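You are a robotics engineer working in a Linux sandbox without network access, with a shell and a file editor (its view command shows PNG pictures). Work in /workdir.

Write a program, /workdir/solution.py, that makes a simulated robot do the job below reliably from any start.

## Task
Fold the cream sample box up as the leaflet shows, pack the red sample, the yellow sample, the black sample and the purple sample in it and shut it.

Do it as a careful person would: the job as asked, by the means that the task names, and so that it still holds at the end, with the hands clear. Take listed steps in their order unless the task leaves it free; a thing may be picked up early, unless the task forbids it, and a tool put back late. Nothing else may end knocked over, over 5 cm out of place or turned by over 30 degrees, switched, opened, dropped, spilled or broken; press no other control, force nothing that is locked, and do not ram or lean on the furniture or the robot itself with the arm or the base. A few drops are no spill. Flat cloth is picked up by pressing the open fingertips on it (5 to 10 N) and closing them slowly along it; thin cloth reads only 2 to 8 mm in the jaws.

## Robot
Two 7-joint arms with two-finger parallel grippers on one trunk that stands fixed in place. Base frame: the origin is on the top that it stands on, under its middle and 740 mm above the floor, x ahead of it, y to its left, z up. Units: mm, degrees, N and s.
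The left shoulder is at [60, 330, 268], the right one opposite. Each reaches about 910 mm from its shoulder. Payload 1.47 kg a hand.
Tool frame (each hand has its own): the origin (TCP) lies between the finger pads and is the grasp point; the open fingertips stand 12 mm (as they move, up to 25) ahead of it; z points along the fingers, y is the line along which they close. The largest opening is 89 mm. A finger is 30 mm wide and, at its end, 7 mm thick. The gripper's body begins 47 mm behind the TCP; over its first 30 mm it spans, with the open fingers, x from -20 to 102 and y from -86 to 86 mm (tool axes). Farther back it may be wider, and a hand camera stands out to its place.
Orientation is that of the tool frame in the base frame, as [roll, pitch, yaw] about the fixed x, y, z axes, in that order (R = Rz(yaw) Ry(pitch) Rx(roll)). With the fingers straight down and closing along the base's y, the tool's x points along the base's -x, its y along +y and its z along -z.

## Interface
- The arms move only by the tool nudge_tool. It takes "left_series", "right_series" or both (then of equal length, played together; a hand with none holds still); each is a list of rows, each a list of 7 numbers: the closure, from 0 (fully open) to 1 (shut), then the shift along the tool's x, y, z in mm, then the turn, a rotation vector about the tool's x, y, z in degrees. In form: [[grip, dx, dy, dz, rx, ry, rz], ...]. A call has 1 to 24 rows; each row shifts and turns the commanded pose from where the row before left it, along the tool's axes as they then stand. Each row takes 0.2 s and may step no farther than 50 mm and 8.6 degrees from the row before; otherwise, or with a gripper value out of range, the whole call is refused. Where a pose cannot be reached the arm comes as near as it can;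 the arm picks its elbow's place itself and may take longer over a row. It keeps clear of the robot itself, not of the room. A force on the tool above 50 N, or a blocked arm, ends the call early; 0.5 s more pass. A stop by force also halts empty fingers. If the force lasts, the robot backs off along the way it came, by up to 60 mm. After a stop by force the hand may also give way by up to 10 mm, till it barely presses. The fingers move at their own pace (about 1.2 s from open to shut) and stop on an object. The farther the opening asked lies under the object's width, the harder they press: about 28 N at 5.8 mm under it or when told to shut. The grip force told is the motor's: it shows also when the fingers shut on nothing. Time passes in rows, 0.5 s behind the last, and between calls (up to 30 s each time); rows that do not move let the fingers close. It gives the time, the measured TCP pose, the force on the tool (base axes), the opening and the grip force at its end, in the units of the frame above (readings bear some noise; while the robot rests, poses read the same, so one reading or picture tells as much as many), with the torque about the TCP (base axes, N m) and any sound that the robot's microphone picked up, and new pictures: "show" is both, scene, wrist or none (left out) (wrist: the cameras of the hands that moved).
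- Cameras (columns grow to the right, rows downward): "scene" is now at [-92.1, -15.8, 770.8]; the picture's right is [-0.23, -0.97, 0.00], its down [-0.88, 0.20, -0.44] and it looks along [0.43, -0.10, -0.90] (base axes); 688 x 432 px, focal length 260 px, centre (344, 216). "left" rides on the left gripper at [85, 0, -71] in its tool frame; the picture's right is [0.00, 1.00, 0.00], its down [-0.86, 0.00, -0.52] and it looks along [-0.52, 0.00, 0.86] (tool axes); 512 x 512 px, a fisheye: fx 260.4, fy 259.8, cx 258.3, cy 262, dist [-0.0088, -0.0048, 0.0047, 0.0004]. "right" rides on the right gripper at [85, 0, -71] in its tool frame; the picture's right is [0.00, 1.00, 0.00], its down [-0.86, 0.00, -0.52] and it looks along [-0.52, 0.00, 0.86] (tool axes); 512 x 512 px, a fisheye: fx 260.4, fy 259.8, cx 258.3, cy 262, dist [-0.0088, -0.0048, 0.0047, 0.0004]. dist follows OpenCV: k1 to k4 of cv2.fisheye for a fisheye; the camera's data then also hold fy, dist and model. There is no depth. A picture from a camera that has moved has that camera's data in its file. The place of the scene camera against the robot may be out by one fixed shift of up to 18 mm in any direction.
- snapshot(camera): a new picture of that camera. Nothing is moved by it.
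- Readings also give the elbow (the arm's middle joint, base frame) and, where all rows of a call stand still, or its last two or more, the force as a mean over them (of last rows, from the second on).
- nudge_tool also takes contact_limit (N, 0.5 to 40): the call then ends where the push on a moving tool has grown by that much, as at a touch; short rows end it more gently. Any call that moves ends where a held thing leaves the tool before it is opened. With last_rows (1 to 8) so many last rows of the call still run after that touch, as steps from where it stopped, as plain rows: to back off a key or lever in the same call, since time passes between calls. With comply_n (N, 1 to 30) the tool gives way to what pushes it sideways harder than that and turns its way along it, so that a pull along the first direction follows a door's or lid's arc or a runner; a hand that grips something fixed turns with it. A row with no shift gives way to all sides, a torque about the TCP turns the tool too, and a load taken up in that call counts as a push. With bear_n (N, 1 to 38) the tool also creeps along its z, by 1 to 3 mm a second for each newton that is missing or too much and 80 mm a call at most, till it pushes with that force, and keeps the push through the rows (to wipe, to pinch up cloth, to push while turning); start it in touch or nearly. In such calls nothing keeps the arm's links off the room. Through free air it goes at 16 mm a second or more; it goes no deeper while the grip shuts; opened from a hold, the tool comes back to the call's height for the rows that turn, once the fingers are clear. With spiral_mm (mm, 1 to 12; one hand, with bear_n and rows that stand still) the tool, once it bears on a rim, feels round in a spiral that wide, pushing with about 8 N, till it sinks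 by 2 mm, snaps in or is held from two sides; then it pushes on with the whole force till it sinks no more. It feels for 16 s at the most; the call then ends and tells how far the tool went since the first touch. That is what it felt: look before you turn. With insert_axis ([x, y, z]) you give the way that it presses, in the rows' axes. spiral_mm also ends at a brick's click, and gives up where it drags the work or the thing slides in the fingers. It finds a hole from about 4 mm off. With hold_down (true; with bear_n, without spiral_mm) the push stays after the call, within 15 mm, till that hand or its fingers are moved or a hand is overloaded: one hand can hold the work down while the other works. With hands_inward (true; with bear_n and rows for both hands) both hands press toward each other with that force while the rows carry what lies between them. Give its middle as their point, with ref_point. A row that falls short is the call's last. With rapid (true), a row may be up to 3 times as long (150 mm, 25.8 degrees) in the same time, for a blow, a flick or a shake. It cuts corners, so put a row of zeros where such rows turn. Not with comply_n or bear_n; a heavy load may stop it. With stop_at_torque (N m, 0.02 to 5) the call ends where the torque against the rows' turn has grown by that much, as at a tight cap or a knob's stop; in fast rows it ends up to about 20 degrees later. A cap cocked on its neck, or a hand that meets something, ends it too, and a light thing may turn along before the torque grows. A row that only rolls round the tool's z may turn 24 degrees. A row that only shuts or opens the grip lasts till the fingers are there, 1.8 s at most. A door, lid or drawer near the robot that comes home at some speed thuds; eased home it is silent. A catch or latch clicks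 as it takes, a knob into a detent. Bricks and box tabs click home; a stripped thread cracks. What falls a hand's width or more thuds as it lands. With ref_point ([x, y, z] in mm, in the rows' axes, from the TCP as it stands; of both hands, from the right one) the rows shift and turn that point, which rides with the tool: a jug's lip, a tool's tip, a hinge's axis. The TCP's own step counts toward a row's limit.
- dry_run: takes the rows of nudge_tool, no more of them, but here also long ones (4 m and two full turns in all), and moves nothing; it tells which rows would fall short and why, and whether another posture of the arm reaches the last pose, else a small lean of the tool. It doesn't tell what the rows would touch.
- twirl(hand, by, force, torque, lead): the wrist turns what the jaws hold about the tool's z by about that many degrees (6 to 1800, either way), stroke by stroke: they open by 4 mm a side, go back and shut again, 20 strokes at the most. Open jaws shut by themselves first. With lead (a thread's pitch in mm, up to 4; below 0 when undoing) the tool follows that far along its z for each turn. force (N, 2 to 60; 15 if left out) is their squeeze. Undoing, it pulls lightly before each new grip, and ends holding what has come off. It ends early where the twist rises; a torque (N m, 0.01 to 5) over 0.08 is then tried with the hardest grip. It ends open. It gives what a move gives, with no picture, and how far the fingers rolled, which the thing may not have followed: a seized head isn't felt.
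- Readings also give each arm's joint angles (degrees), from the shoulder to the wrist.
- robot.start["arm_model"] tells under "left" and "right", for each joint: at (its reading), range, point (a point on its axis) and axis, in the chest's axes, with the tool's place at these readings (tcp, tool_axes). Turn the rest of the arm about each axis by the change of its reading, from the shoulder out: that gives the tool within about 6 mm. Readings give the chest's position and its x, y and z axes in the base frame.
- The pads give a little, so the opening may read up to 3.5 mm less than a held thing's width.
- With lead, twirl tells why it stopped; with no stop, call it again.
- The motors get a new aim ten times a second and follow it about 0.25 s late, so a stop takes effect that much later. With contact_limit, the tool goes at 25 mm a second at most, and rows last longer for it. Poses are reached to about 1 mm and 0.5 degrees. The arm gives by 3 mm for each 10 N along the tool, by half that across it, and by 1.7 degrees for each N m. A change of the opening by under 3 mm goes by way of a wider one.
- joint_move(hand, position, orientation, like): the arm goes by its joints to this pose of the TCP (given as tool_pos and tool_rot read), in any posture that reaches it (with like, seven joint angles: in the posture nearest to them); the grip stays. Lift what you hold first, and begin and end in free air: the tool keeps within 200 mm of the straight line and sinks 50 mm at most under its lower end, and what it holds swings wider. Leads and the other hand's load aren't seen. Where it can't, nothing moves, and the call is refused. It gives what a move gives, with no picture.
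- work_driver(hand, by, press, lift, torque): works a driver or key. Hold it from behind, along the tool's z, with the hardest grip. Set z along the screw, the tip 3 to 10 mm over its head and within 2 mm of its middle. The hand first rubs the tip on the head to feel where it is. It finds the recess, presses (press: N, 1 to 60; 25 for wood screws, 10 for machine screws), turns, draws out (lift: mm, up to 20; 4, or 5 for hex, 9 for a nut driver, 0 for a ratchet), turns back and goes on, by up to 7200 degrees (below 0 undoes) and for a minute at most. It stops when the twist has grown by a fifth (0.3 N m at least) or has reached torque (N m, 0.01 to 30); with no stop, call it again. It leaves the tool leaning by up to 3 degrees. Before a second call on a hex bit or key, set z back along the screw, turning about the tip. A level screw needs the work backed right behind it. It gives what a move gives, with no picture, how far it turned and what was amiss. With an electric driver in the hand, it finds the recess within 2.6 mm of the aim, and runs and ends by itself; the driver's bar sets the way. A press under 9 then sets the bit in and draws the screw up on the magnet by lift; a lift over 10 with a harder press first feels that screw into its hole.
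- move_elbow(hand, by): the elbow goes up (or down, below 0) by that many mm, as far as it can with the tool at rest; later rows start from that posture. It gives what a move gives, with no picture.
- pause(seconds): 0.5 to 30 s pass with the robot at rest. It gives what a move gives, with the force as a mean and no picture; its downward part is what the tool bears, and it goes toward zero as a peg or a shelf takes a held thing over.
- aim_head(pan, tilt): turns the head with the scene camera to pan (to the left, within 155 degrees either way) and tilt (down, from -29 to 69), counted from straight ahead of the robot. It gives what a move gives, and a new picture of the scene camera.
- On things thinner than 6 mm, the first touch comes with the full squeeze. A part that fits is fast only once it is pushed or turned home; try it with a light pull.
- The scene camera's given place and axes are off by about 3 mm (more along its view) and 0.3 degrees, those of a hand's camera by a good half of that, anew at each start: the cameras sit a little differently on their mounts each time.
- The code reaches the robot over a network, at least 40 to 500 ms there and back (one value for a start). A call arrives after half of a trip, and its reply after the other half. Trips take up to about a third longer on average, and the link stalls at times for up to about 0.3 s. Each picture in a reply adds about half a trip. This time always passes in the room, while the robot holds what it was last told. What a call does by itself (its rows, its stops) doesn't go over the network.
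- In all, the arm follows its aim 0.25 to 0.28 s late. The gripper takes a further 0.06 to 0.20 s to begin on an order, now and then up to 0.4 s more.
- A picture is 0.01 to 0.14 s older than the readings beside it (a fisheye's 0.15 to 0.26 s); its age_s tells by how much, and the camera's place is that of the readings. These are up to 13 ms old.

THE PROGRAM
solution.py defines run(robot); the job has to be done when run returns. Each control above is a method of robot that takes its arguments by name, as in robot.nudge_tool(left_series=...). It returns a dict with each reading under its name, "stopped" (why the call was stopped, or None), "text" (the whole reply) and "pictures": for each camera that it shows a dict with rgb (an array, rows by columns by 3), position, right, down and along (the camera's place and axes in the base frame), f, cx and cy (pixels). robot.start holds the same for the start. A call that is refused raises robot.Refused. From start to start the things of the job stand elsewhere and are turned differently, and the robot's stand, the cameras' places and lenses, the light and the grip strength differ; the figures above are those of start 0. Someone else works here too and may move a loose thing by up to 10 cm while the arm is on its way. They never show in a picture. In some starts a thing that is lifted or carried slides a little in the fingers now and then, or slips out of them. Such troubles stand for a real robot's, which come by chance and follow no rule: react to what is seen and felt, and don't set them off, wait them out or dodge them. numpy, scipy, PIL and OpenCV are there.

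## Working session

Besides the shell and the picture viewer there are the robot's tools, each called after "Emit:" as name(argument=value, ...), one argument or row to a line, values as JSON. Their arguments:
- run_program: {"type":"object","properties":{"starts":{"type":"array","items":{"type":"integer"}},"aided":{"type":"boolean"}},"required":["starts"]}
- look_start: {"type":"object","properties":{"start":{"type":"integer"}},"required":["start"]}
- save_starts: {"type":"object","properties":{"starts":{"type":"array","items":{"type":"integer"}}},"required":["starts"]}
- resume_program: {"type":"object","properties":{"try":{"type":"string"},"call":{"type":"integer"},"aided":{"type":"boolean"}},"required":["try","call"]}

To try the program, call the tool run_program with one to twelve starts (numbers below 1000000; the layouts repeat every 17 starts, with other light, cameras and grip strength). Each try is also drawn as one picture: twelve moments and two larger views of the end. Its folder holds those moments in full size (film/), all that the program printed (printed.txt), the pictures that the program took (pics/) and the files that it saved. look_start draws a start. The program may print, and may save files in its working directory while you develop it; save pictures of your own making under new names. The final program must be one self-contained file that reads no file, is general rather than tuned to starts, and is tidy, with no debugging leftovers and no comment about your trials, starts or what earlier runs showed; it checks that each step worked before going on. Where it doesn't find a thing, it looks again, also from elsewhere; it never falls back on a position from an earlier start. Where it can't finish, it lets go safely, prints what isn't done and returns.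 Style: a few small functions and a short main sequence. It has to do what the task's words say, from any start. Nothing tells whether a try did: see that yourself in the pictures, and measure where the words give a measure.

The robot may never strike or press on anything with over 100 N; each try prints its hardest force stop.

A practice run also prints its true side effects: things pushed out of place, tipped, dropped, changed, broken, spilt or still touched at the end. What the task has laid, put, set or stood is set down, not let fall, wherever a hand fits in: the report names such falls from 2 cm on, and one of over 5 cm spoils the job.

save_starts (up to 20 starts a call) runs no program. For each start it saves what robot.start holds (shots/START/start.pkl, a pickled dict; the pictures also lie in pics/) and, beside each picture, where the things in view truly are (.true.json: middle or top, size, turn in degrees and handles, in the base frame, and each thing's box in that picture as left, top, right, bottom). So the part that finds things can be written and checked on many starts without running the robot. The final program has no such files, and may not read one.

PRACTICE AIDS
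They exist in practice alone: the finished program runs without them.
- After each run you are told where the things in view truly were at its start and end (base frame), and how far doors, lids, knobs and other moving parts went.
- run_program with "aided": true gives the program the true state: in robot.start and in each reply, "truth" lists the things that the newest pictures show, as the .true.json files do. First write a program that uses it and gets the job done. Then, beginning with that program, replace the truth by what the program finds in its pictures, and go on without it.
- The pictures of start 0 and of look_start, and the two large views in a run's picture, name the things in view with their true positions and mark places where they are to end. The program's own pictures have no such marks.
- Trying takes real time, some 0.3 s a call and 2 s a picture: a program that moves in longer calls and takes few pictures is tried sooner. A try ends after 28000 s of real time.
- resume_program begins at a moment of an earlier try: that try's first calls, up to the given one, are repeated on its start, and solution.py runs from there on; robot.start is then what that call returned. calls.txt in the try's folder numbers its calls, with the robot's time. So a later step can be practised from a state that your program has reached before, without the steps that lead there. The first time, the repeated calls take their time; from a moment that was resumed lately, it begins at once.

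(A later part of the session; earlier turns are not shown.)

```bash
cd /workdir; cat src/e_packing.py src/f_planning.py src/g_job.py
```

```text
# ---------------------------------------------------------------- packing

SLOTS = {'red': (-35, 28), 'yellow': (35, 28), 'black': (-35, -24), 'purple': (35, -24)}    # the samples' places in the box
BOARD, FLOOR = 8, 3    # the heights of the sample board and of the box's floor


def sample_fit(view, colour):
    """For each cell of the map, how well a picture shows the sample there, and how well on the board."""
    red, blue, light = view.tint[..., 0], view.tint[..., 1], view.light
    glaze = {'red': (red > 0.65) & (abs(blue) < 0.3),
             'yellow': (blue < -0.55) & (abs(red - 0.4) < 0.2),
             'purple': (blue > 0.28) & (red > 0.33),
             'black': (light < -0.8) & (abs(red - 0.22) < 0.18) & (abs(blue) < 0.2)}[colour]
    wood = (abs(red - 0.4) < 0.08) & (abs(blue + 0.3) < 0.17)
    pixels = project(view.cam, MAP_POINTS + 24 * Z).reshape(*MAP_SHAPE, 2)
    radius = CELL * np.hypot(*np.indices((27, 27)) - 13)

    def share(mask, inner, outer):
        ring = np.float32((radius >= inner) & (radius <= outer))
        return cv2.filter2D(sample(np.float32(mask), pixels), -1, ring / ring.sum())

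    fit = np.maximum(share(glaze, 8, 20) - 2 * share(glaze, 25, 34) - 0.2, 0)
    fit *= share(wood + view.card + view.table > 0, 25, 39) > 0.45
    return fit.ravel(), (fit * share(wood, 25, 39)).ravel()


def sight_sample(views, colour, near=None):
    """The place of a sample's foot, or None."""
    fit, on_board = np.sum([sample_fit(view, colour) for view in views], axis=0)
    if near is not None:
        fit *= np.linalg.norm(MAP_POINTS - near, axis=1) < 130
    k = np.argmax(fit + 3 * on_board * (fit > 0))
    if fit[k] > 0.15:
        return MAP_POINTS[k] + (BOARD if on_board[k] > 0.3 * fit[k] else FLOOR) * Z


def round_sample(foot, lean, yaw, gap):
    """The spot with the fingers on either side of a sample."""
    r = turn(Z, yaw) @ turn(X, lean)
    return finger(foot + (3 + 15 * abs(r[2, 1])) * Z, r @ -Z, r @ -Y, gap)


def clear_over(job, spot):
    """The spot, raised so that the hand and a sample in it pass over the other samples and the box."""
    rim = job.rim()
    away = np.linalg.norm(rim[:, :2] - (spot.tool[:2, 3] + 20 * spot.tool[:2, 2]), axis=1)
    return spot.shifted(max((rim[:, 2] + 8 - np.interp(away, [55, 85, 130, 160], [0, 55, 55, 200])).max(), 38) * Z)


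def pack(job, hand, colour, lean, yaw):
    """Carries a sample to its slot, low over the table, and sets it down there."""
    def grasp():
        return job.local(round_sample(job.samples[colour], lean, yaw, 64))

    hand.jump(grasp().at_height(job.ceiling()))
    hand.go(clear_over(job, grasp()).shifted(30 * Z), step=25)
    if job.find_sample(hand, colour) > 25:
        raise Trouble('the sample has moved')
    hand.go(grasp().shifted(30 * Z), step=20)
    hand.go(grasp(), step=10)
    if hand.open_to(37, holding=True) < 38:
        raise Trouble('the sample is not between the fingers')
    start = Spot(grasp().shifted(-job.samples[colour][2] * Z).tool, hand.aim.grip)
    end = Spot(round_sample(np.array([*SLOTS[colour], 0]), lean, 0, 64).tool, hand.aim.grip)
    hand.go(*(clear_over(job, spot) for spot in hand.swing(start, end)), step=25)
    job.look(hand)
    hand.go(clear_over(job, end), end.shifted(12 * Z), step=15)
    if hand.reading('finger_gap') < 38:
        raise Trouble('the sample has slipped out')
    hand.touch(end.shifted((FLOOR - 1) * Z))
    hand.open_to(58)
    job.samples[colour] = carry(job.frame, [*SLOTS[colour], FLOOR])
    hand.go(clear_over(job, hand.here()).shifted(30 * Z), step=20)
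    if job.find_sample(hand, colour) > 12:
        raise Trouble('the sample is not in its slot')


def packing(job, colour):
    """The step that packs a sample, by the grasps that have most room where it now stands."""
    foot, grasps = job.samples[colour], []
    walls = carry(job.frame, job.rim())
    walls = walls[walls[:, 2] > 15, :2]
    for hand in job.hands:
        for lean in (0, -20, 20):
            yaws = job.place[2] + np.arange(0, 360, 15)
            frames, spot = placed(np.array([(*foot[:2], yaw) for yaw in yaws])), round_sample(BOARD * Z, lean, 0, 64)
            rooms = hand_room(hand, spot, frames)[0]
            for side in (36, -36):
                tips = frames[:, None, :2, 3] + side * frames[:, None, :2, 0]
                rooms = np.minimum(rooms, 5 * (np.linalg.norm(tips - walls, axis=2).min(1, initial=99) - 14))
            best = np.argmax(rooms)
            grasps.append((rooms[best] - abs(lean) / 2, hand, lean, yaws[best]))
    enough = min(max(room for room, *_ in grasps) - 5, 0)
    ways = [Way([], [round_sample(np.array([*SLOTS[colour], FLOOR]), lean, 0, 64)],
                partial(pack, colour=colour, lean=lean, yaw=yaw), hand)
            for room, hand, lean, yaw in grasps if room >= enough]
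    return Step(f'{colour} sample', ways, [])


# ---------------------------------------------------------------- finding room to work

PITCH = np.array([15.0, 15.0, 10.0])    # of the places that are tried for the box: x, y, yaw


def apart(a, b):
    return np.linalg.norm(a[..., :2] - b, axis=-1)


def hand_room(hand, spot, frames, ground=None):
    """How many mm a hand has to spare at a spot, for each of the box's frames, and its arm seen from above."""
    tools = frames @ spot.tool
    wrist, roll = hand.posture(tools)
    reach, tip = np.linalg.norm(wrist, axis=1), tools[:, :3, 3] + 24 * tools[:, :3, 2]
    camera, other = (tools @ [80, 0, -70, 1])[:, :2], hand.shoulder * [1, -1]
    arm = hand.shoulder + wrist[:, None] * np.array([[0.55], [0.7], [0.85], [1]])
    rooms = [reach - 255, 650 - reach, 3 * (155 - abs(roll)),
             apart(tip, 0) - 115, apart(camera, 0) - 85, apart(arm, 0).min(1) - 110,
             apart(arm[:, 3], other) - 180, apart(camera, other) - 150]
    if ground:
        rooms.append(3 * (heading(wrist) * -hand.side + 25))
        if tip[0, 2] < 35:
            rooms.append(at_points(ground.clear, tip) - 25)
        if tip[0, 2] < 8:
            rooms.append(at_points(ground.inside, tip) - 25)
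    return np.min(rooms, axis=0), arm


def options(job, step, frames):
    """Each way to do a step with each choice of hands, and the room that it has."""
    for way in step.ways:
        for holder, worker in (job.hands, job.hands[::-1]):
            if way.hand in (None, worker):
                held = [hand_room(holder, spot, frames, job.ground) for spot in way.holder]
                worked = [hand_room(worker, spot, frames, job.ground) for spot in way.worker]
                between = [apart(a[:, None], b[:, :, None]).min((1, 2)) - 120 for _, a in held for _, b in worked]
                first = {hand: spots[0] for hand, spots in ((holder, way.holder), (worker, way.worker)) if spots}
                yield np.min([room for room, _ in held + worked] + between, axis=0), way, first


def box_room(job, frames):
    """How far the box keeps from other things, from the robot's feet and from falling off the table."""
    def laid(points):
        return frames[:, None, :2, 3] + np.einsum('nij,pj->npi', frames[:, :2, :2], points[:, :2])

    rim = job.rim()
    rooms = [at_points(job.ground.clear, laid(rim[rim[:, 2] < 35])).min(1) - 10,
             at_points(job.ground.inside, laid(np.array([[0, 0], [0, 70]]))).min(1) - 45]
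    if rim[:, 2].max() > 15:
        standing = laid(rim[rim[:, 2] > 15][::2])
        rooms += [apart(standing, (x, y)).min(1) - radius for x, y, radius in FEET]
    return np.min(rooms, axis=0)


def worth(job, stages, frames):
    """The room for the next step at each place, and a score that also counts the steps that could follow there."""
    steps = [step for stage in stages for step in stage][:len(stages[0]) + 3]
    rooms = np.array([np.max([room for room, *_ in options(job, step, frames)], axis=0) for step in steps])
    rooms[:len(stages[0])] = -np.sort(-rooms[:len(stages[0])], axis=0)
    return rooms[0], 4 * np.minimum(rooms[0], 20) + np.clip(np.minimum.accumulate(rooms)[1:], -10, 20).sum(0) / 2


def efforts(costs, start, turning):
    """The least cost of going from the start to each cell of the grid."""
    lengths = np.linalg.norm(np.indices((3, 3, 3 if turning else 1)).T - [1, 1, int(turning)], axis=3).T
    effort = np.full(costs.shape, np.inf)
    effort[start] = 0
    for _ in range(45):
        nearest = ndimage.grey_erosion(effort, structure=-lengths, mode='wrap')
        effort = np.minimum(effort, nearest + costs)
    return effort, lengths


def route(effort, lengths, cell):
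    """The cells from the start to this one, as steps of the grid."""
    steps = []
    while effort[tuple(cell)] > 0:
        around = np.array(list(np.ndindex(lengths.shape))) - np.array(lengths.shape) // 2
        around = around[lengths.ravel() > 0]
        totals = effort[tuple(((cell + around) % effort.shape).T)] + np.linalg.norm(around, axis=1)
        steps.append(around[np.argmin(totals)])
        cell = (cell + steps[-1]) % effort.shape
    return -np.cumsum(np.reshape(steps[::-1], (-1, 3)), axis=0)


def sliding_grips(job, hand):
    """The spots at which a hand can take the box along: on a standing side, or else pressing on the flat card."""
    cameras = [-Y] if job.folds.get('back wall') else [Y, -Y]
    sides = [finger((87 * s, 0, 22), camera=camera, gap=30)
             for s in (1, -1) for camera in cameras if job.folds.get(('side', s), 0) > 70]
    outward = unit([*job.place[:2] - hand.shoulder, 0]) @ job.frame[:3, :3]
    return sides or [spot for y in (0, 110) for spot in holds((0, y), outward, 0.25)]


def better_place(job, stages):
    """The best place for the steps ahead that one hand can slide the box to: its room, the hand, its grip, the way."""
    turning = any(job.folds.get(('side', s), 0) > 70 for s in SIDES)
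    start = np.append(np.clip(np.round((job.place[:2] - [30, -330]) / PITCH[:2]), 1, [30, 43]).astype(int), 0)
    shape = (32, 45, 36 if turning else 1)
    places = job.place + PITCH * (np.array(list(np.ndindex(shape))) - start)
    frames, here = placed(places), np.ravel_multi_index(start, shape)
    clear = box_room(job, frames)
    usable = np.flatnonzero(clear >= min(clear[here], 0) - 4)
    rooms, scores = np.full((2, len(places)), -np.inf)
    rooms[usable], scores[usable] = worth(job, stages, frames[usable])
    best = (-np.inf, -np.inf, None, None, [])
    for hand in job.hands:
        for grip in sliding_grips(job, hand):
            if hand_room(hand, grip, frames[[here]], job.ground)[0] < -20:
                continue
            costs, room = np.full(len(places), np.inf), hand_room(hand, grip, frames[usable], job.ground)[0]
            costs[usable] = np.where(room < -20, np.inf, np.maximum(8 - np.minimum(room, clear[usable]), 0) / 4)
            costs = costs.reshape(shape)
            costs[[0, -1]] = costs[:, [0, -1]] = np.inf
            effort, lengths = efforts(costs, tuple(start), turning)
            totals = scores + 2 * np.minimum(clear, 5) - 0.4 * effort.ravel()
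            k = np.argmax(totals)
            if totals[k] > best[0]:
                way = route(effort, lengths, np.array(np.unravel_index(k, shape)))
                best = totals[k], rooms[k], hand, grip, job.place + PITCH * way
    return best[1:]


def slide_box(job, hand, grip, path):
    """Takes the box along a path of places. Flat card lags behind the fingers that press on it."""
    if not job.hover({hand: grip}):
        return
    path = ndimage.uniform_filter1d(np.vstack([job.place, path, path[-1]]), 3, axis=0, mode='nearest')[1:]
    spots = [job.local(grip.within(frame)) for frame in placed(path)]
    hand.go(grip.shifted(30 * Z))
    hand.go(grip, step=8)
    if grip.grip == 1:
        path, spots = path[:8], [grip.shifted(1.3 * (spot.tool - grip.tool)[:3, 3]) for spot in spots[:8]]
        hand.go(grip, grip, grip, *spots, step=7, bear_n=8)
    elif hand.open_to(0, holding=True) > 0.5:
        hand.go(*(Spot(spot.shifted(1.5 * Z).tool, 1.0) for spot in spots), step=15)
    else:
        raise Trouble('the side is not between the fingers')
    job.place = path[-1]
    job.let_go()
    job.look(hand)


# ---------------------------------------------------------------- the job

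class Job(Arms):
    """What is known of the box, the samples and the table, and how it is found out."""

    def __init__(self, robot):
        super().__init__(robot)
        self.folds, self.samples, self.done, self.offsets, self.tints, self.ground = {}, {}, set(), {}, {}, None
        self.to_do = ['finding the box and the samples', 'folding', 'packing', 'shutting']

    def rim(self):
        """Points along the box's edges, as it is now folded."""
        frames = panel_frames(np.zeros(3), self.folds)
        return np.vstack([carry(frames[name], np.vstack([panel[3], RIMS[name][0][3::7]]))
                          for name, panel in PANELS.items() if name != 'base'])

    def unpacked(self):
        return [colour for colour in SLOTS if f'{colour} sample' not in self.done]

    def ceiling(self):
        return max(self.rim()[:, 2].max() + 85, 135)

    def view(self, name):
        cam = self.robot.snapshot(camera=name)['pictures'][name]
        return View(name, corrected(cam, self.offsets.get(name, np.zeros(6))), self.tints.get(name))

    def tour(self, middle):
        """Pictures of the table around a point from both hands, and of what lies beside the arms."""
        for hand in self.hands:
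            towards = heading(middle - hand.shoulder)
            spots = [finger((*middle, self.ceiling() + up), camera=(*cs(towards + roll), 0), gap=87)
                     for roll, up in ((115 * hand.side, 75), (0, 15), (-115 * hand.side, 75))]
            spots.append(finger((430, 380 * hand.side, 310), (-0.2, 0.35 * hand.side, -1), (*cs(-30 * hand.side), 0), 87))
            for spot in spots:
                hand.jump(self.local(spot))
                yield self.view(hand.name)
            hand.jump(hand.home())

    def survey(self):
        """Finds the box, the samples and the free table, and trims the cameras on the flat blank."""
        for hand in self.hands:
            hand.face_front()
        self.jump({})
        scene = self.view('scene')
        self.place = search_box([scene], self.place, self.folds, 300, range(0, 360, 6))
        views = [scene, *self.tour(np.clip(self.place[:2], [260, -90], [400, 90]))]
        self.place = search_box(views, self.place, self.folds, 300, range(0, 360, 6))
        self.place, _, offsets, doubt = fit_box(views, self.place, self.folds, [] if self.offsets else list(MOUNT_DOUBT))
        if doubt > 3:
            raise Lost('the box is not to be seen')
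        if offsets:
            self.offsets = offsets
            self.tints = {name: np.median([v.table_tint for v in views if v.name == name], axis=0) for name in offsets}
            views = [View(v.name, corrected(v.cam, offsets[v.name]), self.tints[v.name]) for v in views]
        self.ground = Ground(views[1:], outlines(self.place, self.folds))
        for colour in self.unpacked():
            self.samples[colour] = sight_sample(views, colour)
            if self.samples[colour] is None:
                raise Lost(f'the {colour} sample is not to be seen')

    def locate(self, views):
        """Finds the box anew in these pictures, and tells how far it has moved."""
        rough = search_box(views, self.place, self.folds, 120, range(-32, 33, 4))
        place, _, _, doubt = fit_box(views, rough, self.folds)
        if doubt > 3:
            raise Lost('the box is not to be seen')
        moved, self.place = np.linalg.norm((place - self.place) * [1, 1, 2]), place
        return moved

    def look(self, *hands):
        return self.locate([self.view(hand.name) for hand in hands])

    def find_sample(self, hand, colour):
        """Finds a sample anew, and tells how far it has moved."""
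        before = self.samples[colour]
        foot = sight_sample([self.view(hand.name)], colour, before)
        if foot is None:
            raise Lost(f'the {colour} sample is not where it was')
        self.samples[colour] = foot
        return np.linalg.norm((foot - before)[:2])

    def measure(self, hands, outcomes):
        """Looks which of these outcomes the creases show; of near equals, it is the first."""
        def fit(outcome):
            folds = self.folds | outcome
            place = search_box(views, self.place, folds, 24, range(-9, 10, 3))
            return sum(view.matches(place, folds, 3).max() for view in views) + 200 * (outcome is outcomes[0])

        views = [self.view(hand.name) for hand in hands]
        seen = max(outcomes, key=fit)
        self.folds |= seen
        self.locate(views)
        return seen

    def hover(self, spots):
        """Brings hands above their spots, and tells whether the box is still there."""
        self.jump({hand: spot.at_height(self.ceiling()) for hand, spot in spots.items()})
        return self.look(*spots) < 20

    def let_go(self):
        """Sets down a sample that is held, frees the fingers and takes the hands up."""
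        for hand in self.hands:
            gap = hand.reading('finger_gap')
            if hand.holding and gap > 30:
                hand.touch(hand.here().at_height(20))
            if hand.holding or 0.5 < gap < 20:
                hand.open_to(gap + 22)
        self.move({hand: [hand.here().at_height(self.ceiling())]
                   for hand in self.hands if hand.tool()[2, 3] < self.ceiling() - 5}, step=25)


def remaining(job):
    """The stages that are not yet done."""
    stages = [*folding_stages(), *([packing(job, colour)] for colour in job.unpacked()), [shutting()]]
    stages = [[step for step in stage if step.title not in job.done] for stage in stages]
    return [stage for stage in stages if stage]


def make_room(job, stages):
    """Slides the box till the hands have room for a step of the next stage; gives that step, its way and first spots."""
    for slides_left in range(5, -1, -1):
        room, way, first, step = max(((*option, step) for step in stages[0] for option in options(job, step, job.frame[None])),
                                     key=lambda choice: choice[0][0])
        if room[0] >= 0 or not slides_left:
            break
        better, hand, grip, path = better_place(job, stages)
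        if better < room[0] + 5 or not len(path):
            break
        slide_box(job, hand, grip, path)
    if room[0] < -45:
        raise Trouble(f'the hands have no room for the {step.title}')
    return step, way, first


def attempt(job, stages):
    """One try at the next step."""
    step, way, first = make_room(job, stages)
    if not job.hover(first):
        return
    outcomes = step.outcomes[1:]
    try:
        way.act(job, *first)
        outcomes = step.outcomes
    finally:
        job.let_go()
        seen = outcomes and job.measure(first, outcomes)
    if seen and seen is not step.outcomes[0]:
        raise Trouble(f'the {step.title} has not stayed folded')
    job.done.add(step.title)


def work(job):
    """Goes through the steps; one that goes wrong is tried again, after a new survey if something is lost."""
    tries, lost = Counter(), True
    while tries[len(job.to_do)] < 7:
        tries[len(job.to_do)] += 1
        try:
            if lost:
                job.survey()
            lost, stages = False, remaining(job)
            job.to_do = [step.title for stage in stages for step in stage]
            if not stages:
                return
            attempt(job, stages)
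        except (Trouble, job.robot.Refused) as trouble:
            print('Setback:', trouble)
            lost |= isinstance(trouble, Lost)
            with suppress(Trouble):
                job.let_go()


def run(robot):
    job = Job(robot)
    work(job)
    with suppress(Trouble, robot.Refused):
        job.jump({})
    print(f'Not done: {", ".join(job.to_do)}.' if job.to_do else 'The box is folded, packed and shut.')
```

```bash
cd /workdir; cat dev/debug.py; cat dev/mk dev/t1.py dev/lg dev/ed.py dev/off.py; cat /tmp/o1.py
```

```text
# ---- DEV ONLY
import pickle, time, json, base64
np.set_printoptions(suppress=True, linewidth=170, precision=1)
SHORT = {'left side':('side',-1),'right side':('side',1),'left front ear':('front ear',-1),'right front ear':('front ear',1),
 'left back ear':('back ear',-1),'right back ear':('back ear',1),'left lid wing':('wing',-1),'right lid wing':('wing',1),'lid flap':'flap',
 'lid':'lid','back wall':'back wall','front wall':'front wall','wall top':'wall top','inner wall':'inner wall'}
def abbr(n): return ''.join(w[0] for w in n.split()) if isinstance(n,str) else ('L' if n[1]<0 else 'R')+abbr(n[0])
def true_state(tr):
    t={x['name']:x for x in tr or []};folds={};a=[];w=[]
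    for k,n in SHORT.items():
        for name,x in t.items():
            if name.startswith('cream sample box') and (name[17:]==k or (k in('wall top','inner wall') and name.endswith(k))): folds[n]=x['now']
    if 'cream sample box' not in t: return None,folds
    b=t['cream sample box'];yaw=b['yaw'];a=[(0,0)];w=[b['centre'][:2]]
    for k,v in {'left side':(-86.5,0),'right side':(86.5,0),'front wall':(0,-66.5),'back wall':(0,66.5)}.items():
        if 'cream sample box '+k in t: a.append(v);w.append(t['cream sample box '+k]['pivot'][:2])
    a=np.array(a,float);w=np.array(w,float)
    if len(a)>3:
        A=a-a.mean(0);W=w-w.mean(0);y2=np.degrees(np.arctan2((A[:,0]*W[:,1]-A[:,1]*W[:,0]).sum(),(A*W).sum()));yaw+=np.clip(wrap(y2-yaw),-0.5,0.5)
    return np.array([*(w.mean(0)-turn(Z,yaw)[:2,:2]@a.mean(0)),yaw]),folds
def fstr(f): return ' '.join(f'{abbr(k)}={v:.0f}' for k,v in sorted(f.items(),key=lambda kv:abbr(kv[0])) if abs(v)>1.5)
LOG=open('log.txt','w')
def log(*a): print(*a,file=LOG,flush=True)
class Logged:
    def __init__(s,robot,n=0):
        s._r=robot;s.start=robot.start;s.Refused=robot.Refused;s.n=n;s.truth=None;s.t0=time.time();s.time=0;s.job=None
    def __getattr__(s,name):
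        def call(**kw):
            short={k[0] if k.endswith('series') else k:(len(v) if k.endswith('series') else np.round(v).tolist() if isinstance(v,list) else v) for k,v in kw.items()}
            try: r=getattr(s._r,name)(**kw)
            except s.Refused as e:
                log(f'#{s.n} {name} {short} REFUSED {e}');raise
            s.n+=1;s.time=r.get('time',s.time)
            if r.get('truth'): s.truth=r['truth']
            log(f'#{s.n} {name} {short} t={s.time} {r.get("stopped") or ""}')
            if name not in('snapshot','dry_run'):
                B=np.linalg.inv(s.job.frame) if s.job else np.eye(4)
                for h in('left','right'):
                    if h+'_tool_pos' in r and (h+'_series' in kw or kw.get('hand')==h or np.linalg.norm(r[h+'_force'])>2.5):
                        R=Rotation.from_euler('xyz',r[h+'_tool_rot'],degrees=True).as_matrix()
                        A=s.job.hands[h=='right'].aim.tool if s.job else np.eye(4);tip=r[h+'_tool_pos']+24.4*R[:,2]
                        log(f"    {h[0]} tip{carry(B,tip)} e{B[:3,:3]@(tip-carry(A,24.4*Z))} F{B[:3,:3]@r[h+'_force']} g{r[h+'_finger_gap']}/{r[h+'_finger_force']} q{np.round(r[h+'_joint angles']).astype(int)}")
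                for l in r['text'].split('\n'):
                    if any(k in l for k in('heard','out of reach','leant')): log('    | '+l[:300])
                if r.get('truth'):
                    p,f=true_state(r['truth']);log('      T',p,fstr(f))
            return r
        return call

class Enough(Exception): pass
STATE=None;STOP=lambda job:False;KEEP=True;BRIEF=[];RB=None
def note(*a):
    t=' '.join(str(x) for x in a);log('=====',t);BRIEF.append(t)
def _hook():
    global attempt,make_room,slide_box,run,print
    init,locate,survey,find,view,att,mr,sb,run0=Job.__init__,Job.locate,Job.survey,Job.find_sample,Job.view,attempt,make_room,slide_box,run
    keys=('place','folds','samples','done','offsets','tints','to_do')
    def init2(s,robot):
        if STATE: robot.start.setdefault('arm_model',STATE['arm_model'])
        init(s,robot);robot.job=s;s.skip=bool(STATE);s.views=[]
        if STATE:
            for k in keys:setattr(s,k,STATE[k])
            s.ground=Ground.__new__(Ground);s.ground.inside,s.ground.clear=(g.astype(float) for g in STATE['ground'])
            for h,(t,g) in zip(s.hands,STATE['aims']):h.aim=Spot(t,g)
    def err(s):
        p,f=true_state(s.robot.truth)
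        if p is None:return None
        e=carry(np.linalg.inv(placed(p)),[*s.place[:2],0]);e[2]=wrap(s.place[2]-p[2]);return e
    def view2(s,name):
        v=view(s,name);s.views.append(dict(name=name,pic=v.cam,tint=v.table_tint,truth=s.robot.truth,place=s.place.copy(),folds=dict(s.folds),n=s.robot.n))
        if KEEP:
            d=dict(s.views[-1]);d['pic']={k:x for k,x in v.cam.items() if k!='rgb'};d['png']=cv2.imencode('.png',v.cam['rgb'])[1]
            with open('views.pkl','ab') as f:pickle.dump(d,f)
        s.views=s.views[-3:];return v
    def locate2(s,views):
        m=locate(s,views);e=err(s);log('   LOOK',[v.name[0] for v in views],'moved',round(m,1),'err',e,'|',fstr(s.folds))
        if e is not None and np.linalg.norm(e)>4:note('ERR',e)
        return m
    def survey2(s):
        if s.skip:s.skip=False;return
        survey(s);note('survey',s.place.round(),'err',err(s));log(s.samples,s.offsets)
    def find2(s,hand,colour):
        m=find(s,hand,colour);t=[x for x in s.robot.truth or[] if x['name']==colour+' sample']
        log('   SAMPLE',colour,round(m,1),s.samples[colour],t and (t[0]['centre'],t[0]['tilt']));return m
    def att2(job,stages):
        pickle.dump({**{k:getattr(job,k) for k in keys},'n':job.robot.n,'arm_model':job.robot.start['arm_model'],'aims':[tuple(h.aim) for h in job.hands],
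            'ground':[np.clip(np.round(g),-120,120).astype(np.int8) for g in(job.ground.inside,job.ground.clear)]},open(f'state{job.robot.n}.pkl','wb'))
        if STOP(job):raise Enough
        job.cur=None;n=job.robot.n
        try:att(job,stages)
        finally:
            f=true_state(job.robot.truth)[1];c=job.cur
            if c:note(f'#{n} {c[0]}',*(f'{abbr(k)}={job.folds.get(k,0):.0f}/{f.get(k,-1):.0f}' for k in(c[1].outcomes or[[]])[0]))
    def mr2(job,stages):
        step,way,first=mr(job,stages);room=max(r[0] for r,_,_ in options(job,step,job.frame[None]))
        job.cur=(f"{list(first)[-1].name[0]}{room:.0f} {'' if step.outcomes else step.title}",step);log('===== BEGIN',step.title,job.cur[0],job.place);return step,way,first
    def sb2(job,hand,grip,path):
        log('===== SLIDE',hand.name,grip.tool[:3,3],grip.tool[:3,0],path[-1]);sb(job,hand,grip,path);note('slide',hand.name[0],path[-1].round().astype(int),(job.place-path[-1]).round().astype(int))
    pr=print
    def print2(*a,**k):
        if k:return pr(*a,**k)
        note(*(str(x)[:110] for x in a))
    def run2(robot):
        global STATE
        if not robot.start['time']:STATE=None
        elif STATE and 'states' in STATE:STATE=min(STATE['states'],key=lambda s:np.abs(s['aims'][0][0][:3,3]-robot.start['left_tool_pos']).sum()+np.abs(s['aims'][1][0][:3,3]-robot.start['right_tool_pos']).sum())
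        robot=Logged(robot,STATE['n'] if STATE else 0)
        try:run0(robot)
        except Enough:pass
        except Exception:
            import traceback;note(traceback.format_exc()[-600:])
        note(f't={robot.time} real={time.time()-robot.t0:.0f}',fstr(true_state(robot.truth)[1]));open('brief.txt','w').write('\n'.join(BRIEF)+'\n');pr(BRIEF[-1])
    Job.__init__,Job.locate,Job.survey,Job.find_sample,Job.view,attempt,make_room,slide_box,run,print=init2,locate2,survey2,find2,view2,att2,mr2,sb2,run2,print2
_hook()
#!/bin/sh
# mk [state.pkl ...]
cd /workdir; cat src/*.py dev/debug.py dev/t1.py > solution.py
[ -n "$1" ] && python3 -c "
import sys,base64,zlib,pickle;print('import zlib;STATE=pickle.loads(zlib.decompress(base64.b64decode(%r)))'%base64.b64encode(zlib.compress(pickle.dumps({'states':[pickle.load(open(f,'rb')) for f in sys.argv[1:]]}),9)))" "$@" >> solution.py
python3 -m py_compile solution.py; wc -c solution.py; date
STOP=lambda job:('front wall' in job.done or job.robot.time>450) if not STATE else job.robot.time>STATE.setdefault('t0',job.robot.start['time'])+420
#!/bin/sh
# lg RUN 'title' N : the Nth attempt of a step, short
awk -v N=$3 -v T="BEGIN $2" '/BEGIN|SLIDE/{on=0} index($0,T){n++; on=(n==N)} on' /workdir/runs/$1/log.txt | grep -v "snapshot" | sed -e 's/ q\[.*//' -e 's/nudge_tool //' -e "s/'position.*//" -e 's/  */ /g' -e 's/\[ /[/g' | python3 -c "
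import sys,re
prev={};out=''
for l in sys.stdin:
    l=l.rstrip()
    if l.startswith(' T '):
        cur=dict(re.findall(r'(\w+)=(-?\d+)',l));m=re.search(r'\[.*\]',l);cur['']=m[0] if m else ''
        l=' T '+' '.join((k+'=' if k else '')+v for k,v in cur.items() if prev.get(k)!=v);prev|=cur
    out+=('\n' if l[:1] in '#=' else '')+l[:130]
print(out)"
def sub(f,*pairs):
    f='/workdir/'+f;s=open(f).read()
    for a,b in zip(pairs[::2],pairs[1::2]):
        assert s.count(a)==1,(f,a,s.count(a));s=s.replace(a,b)
    open(f,'w').write(s)
def cut(f,a,b,new):
    f='/workdir/'+f;s=open(f).read();i=s.index(a);j=s.index(b,i) if b else len(s);open(f,'w').write(s[:i]+new+s[j:])
A,B,C,D,E,F,G='src/a_geometry.py src/b_vision.py src/c_hands.py src/d_folding.py src/e_packing.py src/f_planning.py src/g_job.py'.split()
import sys,time,glob,pickle,os
sys.path.insert(0,'/workdir/dev');os.chdir('/tmp')
exec(''.join(open(f).read() for f in sorted(glob.glob('/workdir/src/*.py')))+open('/workdir/dev/debug.py').read())
from util import sheet
def surveys(pat='076*'):
    for f in sorted(glob.glob(f'/workdir/runs/{pat}/survey.pkl')):
        K=pickle.load(open(f,'rb'));tr=sum((k['truth'] for k in K),[]);yield f.split('/')[3],K,true_state(tr)[0],tr
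import builtins;print=builtins.print
def views(run):
    out=[]
    with open(glob.glob(f'/workdir/runs/{run}/views.pkl')[0],'rb') as f:
        while True:
            try:d=pickle.load(f)
            except EOFError:return out
            d['pic']['rgb']=cv2.imdecode(d['png'],1);d['true']=true_state(d['truth']);out.append(d)
def V(d):return View(d['name'],d['pic'],d['tint'])
def overlay(d,place=None,folds=None,mask=False):
    im=np.clip(d['pic']['rgb'].astype(float)*1.4,0,255).astype(np.uint8)
    if mask:
        v=V(d);im=im//2;im[...,0]+=(100*v.card).astype(np.uint8);im[...,1]+=(100*v.table).astype(np.uint8)
    if place is not None:
        for o in outlines(place,folds):
            p=np.vstack([np.linspace(a,b,8) for a,b in zip(o,np.roll(o,-1,0))])
            cv2.polylines(im,[np.round(np.clip(project(d['pic'],p),-3000,3000)*16).astype(np.int32)],True,(0,90,255),1,cv2.LINE_AA,4)
    cv2.putText(im,f"{d['n']} {d['name'][0]}",(5,20),0,0.6,(255,255,0),1);return im
def full_truth(D):
    f={}
    for d in D:
        f={**f,**d['true'][1]};d['tf']={k:v for k,v in f.items() if abs(v)>1.5}
    for a,b in zip(D,D[1:]):
        if b['n']==a['n']+1:a['tf']=b['tf']
    return D
exec(open('/workdir/dev/off.py').read())
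D=full_truth(views(sys.argv[1]));print([d['n'] for d in D])
sel=[d for d in D if d['n'] in map(int,sys.argv[2:])]
sheet([overlay(d) for d in sel]+[overlay(d,d['true'][0],d['tf'],True) for d in sel],len(sel),'/tmp/s.png')
```

```bash
cd /workdir; cat runs/081_start13/brief.txt; grep -n "LOOK" runs/081_start13/log.txt | cut -c1-90 | awk 'NR<=60'; grep -B3 "ERR" runs/081_start13/log.txt | grep snapshot
```

```text
#258 r38  Rbe=90/94
#277 l5  Lbe=90/94
slide l [ 147 -172  331] [ 0 -2  0]
#293 r23  Rw=0/0
Setback: stopped in row 7 (left hand): the force on the tool passed its limit at 51 N (the readings are from after the 
#314 r23  Rw=0/0
Setback: stopped in row 2 (left hand): the force on the tool passed its limit at 50 N (the readings are from after the 
#327 r23  Rw=0/0
Setback: stopped in row 7 (left hand): the force on the tool passed its limit at 58 N (the readings are from after the 
#335 r23  Rw=90/89
#361 l13  Lw=90/90
#384 l9  f=58/57
slide l [ 298 -164  301] [-3 -1  0]
ERR [ -1.1 -10.5  -0.6]
#407 l19  bw=42/-1
ERR [-1.3 -8.4  0.1]
ERR [-1.7 -5.6  0.1]
#439 l92 red sample
#458 l36 yellow sample
#476 l73 black sample
slide r [ 307 -167  230] [0 3 0]
#494 r39 purple sample
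#523 r17  bw=88/87 l=93/96 f=86/84
The box is folded, packed and shut.
t=890.5 real=661 Lbe=90 Ls=91 Lw=89 Rbe=90 Rs=91 Rw=89 bw=87 l=96 wt=85
13:   LOOK ['l', 'r'] moved 1.6 err [ 1.1 -1.9  0. ] | Lbe=-28 Lfe=90 Ls=88 Rbe=-28 Rfe=90
30:   LOOK ['r'] moved 1.8 err [ 0.1 -1.  -0.2] | Lbe=-28 Lfe=90 Ls=88 Rbe=-28 Rfe=90 Rs=8
56:   LOOK ['l', 'r'] moved 2.1 err [ 0.9 -2.2  0.3] | Lbe=-28 Lfe=90 Ls=88 Rbe=90 Rfe=90 
67:   LOOK ['r', 'l'] moved 2.0 err [-0.8 -2.2 -0.1] | Lbe=-28 Lfe=90 Ls=88 Rbe=90 Rfe=90 
78:   LOOK ['l'] moved 1.0 err [ 0.2 -1.7 -0. ] | Lbe=-28 Lfe=90 Ls=88 Rbe=90 Rfe=90 Rs=88
104:   LOOK ['r', 'l'] moved 1.5 err [-0.6 -2.9 -0.3] | Lbe=90 Lfe=90 Ls=88 Rbe=90 Rfe=90 
117:   LOOK ['l'] moved 3.2 err [ 0.6  0.  -0. ] | Lbe=90 Lfe=90 Ls=88 Rbe=90 Rfe=90 Rs=88
137:   LOOK ['l'] moved 1.8 err [ 0.2 -0.4  0. ] | Lbe=90 Lfe=90 Ls=88 Rbe=90 Rfe=90 Rs=88
151:   LOOK ['l', 'r'] moved 1.0 err [-0.5  0.3  0. ] | Lbe=90 Lfe=90 Ls=88 Rbe=90 Rfe=90 
163:   LOOK ['l', 'r'] moved 1.9 err [-0.5  0.4 -0.2] | Lbe=90 Lfe=90 Ls=88 Rbe=90 Rfe=90 
175:   LOOK ['l', 'r'] moved 0.2 err [-0.6  0.2 -0.2] | Lbe=90 Lfe=90 Ls=88 Rbe=90 Rfe=90 
199:   LOOK ['l', 'r'] moved 1.9 err [-0.6  0.4 -0.2] | Lbe=90 Lfe=90 Ls=88 Rbe=90 Rfe=90 
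208:   LOOK ['l', 'r'] moved 0.5 err [-0.5  0.1 -0.1] | Lbe=90 Lfe=90 Ls=88 Rbe=90 Rfe=90 
220:   LOOK ['l', 'r'] moved 2.4 err [-0.6  0.5 -0.4] | Lbe=90 Lfe=90 Ls=88 Rbe=90 Rfe=90 
232:   LOOK ['l', 'r'] moved 0.1 err [-0.6  0.4 -0.4] | Lbe=90 Lfe=90 Ls=88 Rbe=90 Rfe=90 
255:   LOOK ['r'] moved 0.8 err [-0.9  0.8 -0.1] | Lbe=90 Lfe=90 Ls=88 Rbe=90 Rfe=90 Rs=88
306:   LOOK ['l', 'r'] moved 1.9 err [ 0.   0.3 -0.4] | Lbe=90 Lfe=90 Ls=88 Rbe=90 Rfe=90 
317:   LOOK ['r', 'l'] moved 1.0 err [-0.8  0.  -0.2] | Lbe=90 Lfe=90 Ls=88 Rbe=90 Rfe=90 
334:   LOOK ['l'] moved 1.2 err [ 0.  -0.8 -0.3] | Lbe=90 Lfe=90 Ls=88 Rbe=90 Rfe=90 Rs=88
381:   LOOK ['r', 'l'] moved 4.7 err [-1.  -0.2 -0. ] | Lbe=90 Lfe=90 Ls=88 Lw=90 Rbe=90 R
392:   LOOK ['r', 'l'] moved 2.7 err [1.5 0.2 0.5] | Lbe=90 Lfe=90 Ls=88 Lw=90 Rbe=90 Rfe=
406:   LOOK ['l'] moved 3.2 err [-1.2 -0.1 -0.1] | Lbe=90 Lfe=90 Ls=88 Lw=90 Rbe=90 Rfe=90
457:   LOOK ['r', 'l'] moved 2.9 err [0.6 0.9 0.1] | Lbe=90 Lfe=90 Ls=88 Lw=90 Rbe=90 Rfe=
470:   LOOK ['l'] moved 0.7 err [0.8 0.8 0.5] | Lbe=90 Lfe=90 Ls=88 Lw=90 Rbe=90 Rfe=90 Rs
490:   LOOK ['l'] moved 3.7 err [-0.7  0.1 -0.3] | Lbe=90 Lfe=90 Ls=88 Lw=90 Rbe=90 Rfe=90
504:   LOOK ['r', 'l'] moved 1.9 err [-1.4 -1.2 -0.8] | Lbe=90 Lfe=90 Ls=88 Lw=90 Rbe=90 R
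521:   LOOK ['l'] moved 9.0 err [ -1.1 -10.5  -0.6] | Lbe=90 Lfe=90 Ls=88 Lw=90 Rbe=90 Rfe
556:   LOOK ['r', 'l'] moved 7.9 err [-1.1 -1.6 -0.2] | Lbe=90 Lfe=90 Ls=88 Lw=90 Rbe=90 R
569:   LOOK ['l'] moved 6.8 err [-1.3 -8.4  0.1] | Lbe=90 Lfe=90 Ls=88 Lw=90 Rbe=90 Rfe=90
595:   LOOK ['l'] moved 2.7 err [-1.7 -5.6  0.1] | Lbe=90 Lfe=90 Ls=88 Lw=90 Rbe=90 Rfe=90
623:   LOOK ['l'] moved 4.9 err [ 0.1 -0.9 -0.1] | Lbe=90 Lfe=90 Ls=88 Lw=90 Rbe=90 Rfe=90
648:   LOOK ['l'] moved 1.4 err [-0.7 -0.8 -0.4] | Lbe=90 Lfe=90 Ls=88 Lw=90 Rbe=90 Rfe=90
675:   LOOK ['l'] moved 1.1 err [-0.9 -2.1 -0.6] | Lbe=90 Lfe=90 Ls=88 Lw=90 Rbe=90 Rfe=90
700:   LOOK ['l'] moved 0.8 err [-0.3 -1.5 -0.3] | Lbe=90 Lfe=90 Ls=88 Lw=90 Rbe=90 Rfe=90
730:   LOOK ['r'] moved 3.4 err [1.4 1.2 0.1] | Lbe=90 Lfe=90 Ls=88 Lw=90 Rbe=90 Rfe=90 Rs
750:   LOOK ['r'] moved 3.2 err [-0.9  1.1  0.3] | Lbe=90 Lfe=90 Ls=88 Lw=90 Rbe=90 Rfe=90
760:   LOOK ['r'] moved 3.8 err [ 2.  -1.4 -0.4] | Lbe=90 Lfe=90 Ls=88 Lw=90 Rbe=90 Rfe=90
785:   LOOK ['r'] moved 3.0 err [-1.1 -1.5 -0.3] | Lbe=90 Lfe=90 Ls=88 Lw=90 Rbe=90 Rfe=90
819:   LOOK ['l', 'r'] moved 1.7 err [ 0.5 -0.8 -0.7] | Lbe=90 Lfe=90 Ls=88 Lw=90 Rbe=90 R
889:   LOOK ['l', 'r'] moved 1.0 err [-0.4  0.7  0.1] | Lbe=90 Lfe=90 Ls=88 Lw=90 Rbe=90 R
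#429 snapshot {'camera': 'left'} t=672.5 
#443 snapshot {'camera': 'left'} t=699.0 
#452 snapshot {'camera': 'left'} t=715.7 
```

```bash
cd /workdir; for r in 082_start0 082_start7 082_start14; do echo == $r; cat runs/$r/brief.txt | cut -c1-140; done
```

```text
== 082_start0
survey [ 185. -178.  559.] err [-0.1 -0.4 -0.5]
slide r [335 -58 559] [-37 -36  -6]
slide l [327 -48 552] [ 1 -6  0]
#21 r14  Rs=88/87 Rfe=-20/-25 Rbe=-20/-25
slide l [250 -98 493] [1 0 0]
#63 r32  Ls=88/87 Lfe=-20/-24 Lbe=-20/-24
#100 r37  Lfe=90/88
#116 l20  Rfe=90/89
slide l [293 -52 623] [ 1 -1  0]
#133 r23  fw=58/52 wt=40/8 iw=55/71
Setback: stopped in row 6 (right hand): the force on the tool passed its limit at 52 N (the readings are from after the
slide l [294 -35 614] [ 2 -1  0]
#182 r23  fw=58/48 wt=40/8 iw=55/71
Setback: stopped in row 4 (right hand): the force on the tool passed its limit at 54 N (the readings are from after the
ERR [-0.2 -6.5  0.1]
#216 r19  fw=58/48 wt=40/8 iw=55/71
Setback: the tabs have not clicked home
t=484.2 real=698 Lbe=-22 Lfe=88 Ls=87 Rbe=-25 Rfe=89 Rs=88 fw=48 iw=71 wt=8
== 082_start7
survey [164. 131. 262.] err [-0.4  0.4 -0.1]
Setback: stopped in row 7 (left hand): the force on the tool passed its limit at 50 N (the readings are from after the 
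slide l [388  40 262] [-102   -6    6]
#28 l16  Ls=88/88 Lfe=-20/-29 Lbe=-20/-29
slide l [391  34 268] [1 1 0]
#65 r43  Rs=88/88 Rfe=-20/-27 Rbe=-20/-27
#99 r30  Rfe=90/88
#116 l19  Lfe=90/90
#133 l43  fw=89/89 wt=87/83 iw=93/96
t=335.9 real=488 Lbe=-29 Lfe=90 Ls=89 Rbe=-26 Rfe=90 Rs=89 fw=89 iw=96 wt=83
== 082_start14
survey [ 264. -172.  168.] err [ 0.3 -0.8  0. ]
slide l [219 -37 168] [ 10 -44   1]
#21 r5  Ls=88/85 Lfe=-20/-13 Lbe=-20/-13
slide l [320 -18 199] [0 0 0]
#53 r23  Rs=88/89 Rfe=-20/-31 Rbe=-20/-31
#90 l50  Lfe=90/89
#105 r14  Rfe=90/90
ERR [-39.    0.5  -0.9]
#122 l15  fw=58/86 wt=40/39 iw=55/107
Setback: the fingers meet nothing
ERR [-74.9  21.1 -28.8]
#165 l17  fw=58/60 wt=40/31 iw=55/85
ERR [-138.5  -33.9  -78. ]
slide l [305  41 156] [ 37 186  32]
ERR [-148.1   -2.9  -86.6]
slide l [312  32 158] [140 326  33]
ERR [-126.2   21.8 -101.6]
slide l [317  13 171] [264 462   8]
ERR [-148.1  -12.9  -83.2]
slide l [311  40 159] [387 548  26]
Setback: stopped (left hand): the arm was blocked (forearm on something outside); the commanded pose is now the measure
Setback: stopped (left hand): the arm was blocked (forearm on something outside); the commanded pose is now the measure
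Setback: stopped (left hand): the arm was blocked (forearm on something outside); the commanded pose is now the measure
Setback: stopped (left hand): the arm was blocked (forearm on something outside); the commanded pose is now the measure
Setback: stopped (left hand): the arm was blocked (forearm on something outside); the commanded pose is now the measure
Setback: stopped (left hand): the arm was blocked (forearm on something outside); the commanded pose is now the measure
Not done: front wall, right back ear, left back ear, lid flap, right lid wing, left lid wing, back wall, red s
t=428.2 real=649 Lbe=-13 Lfe=88 Ls=84 Rbe=-30 Rfe=89 Rs=89 fw=26 iw=110 wt=15
```

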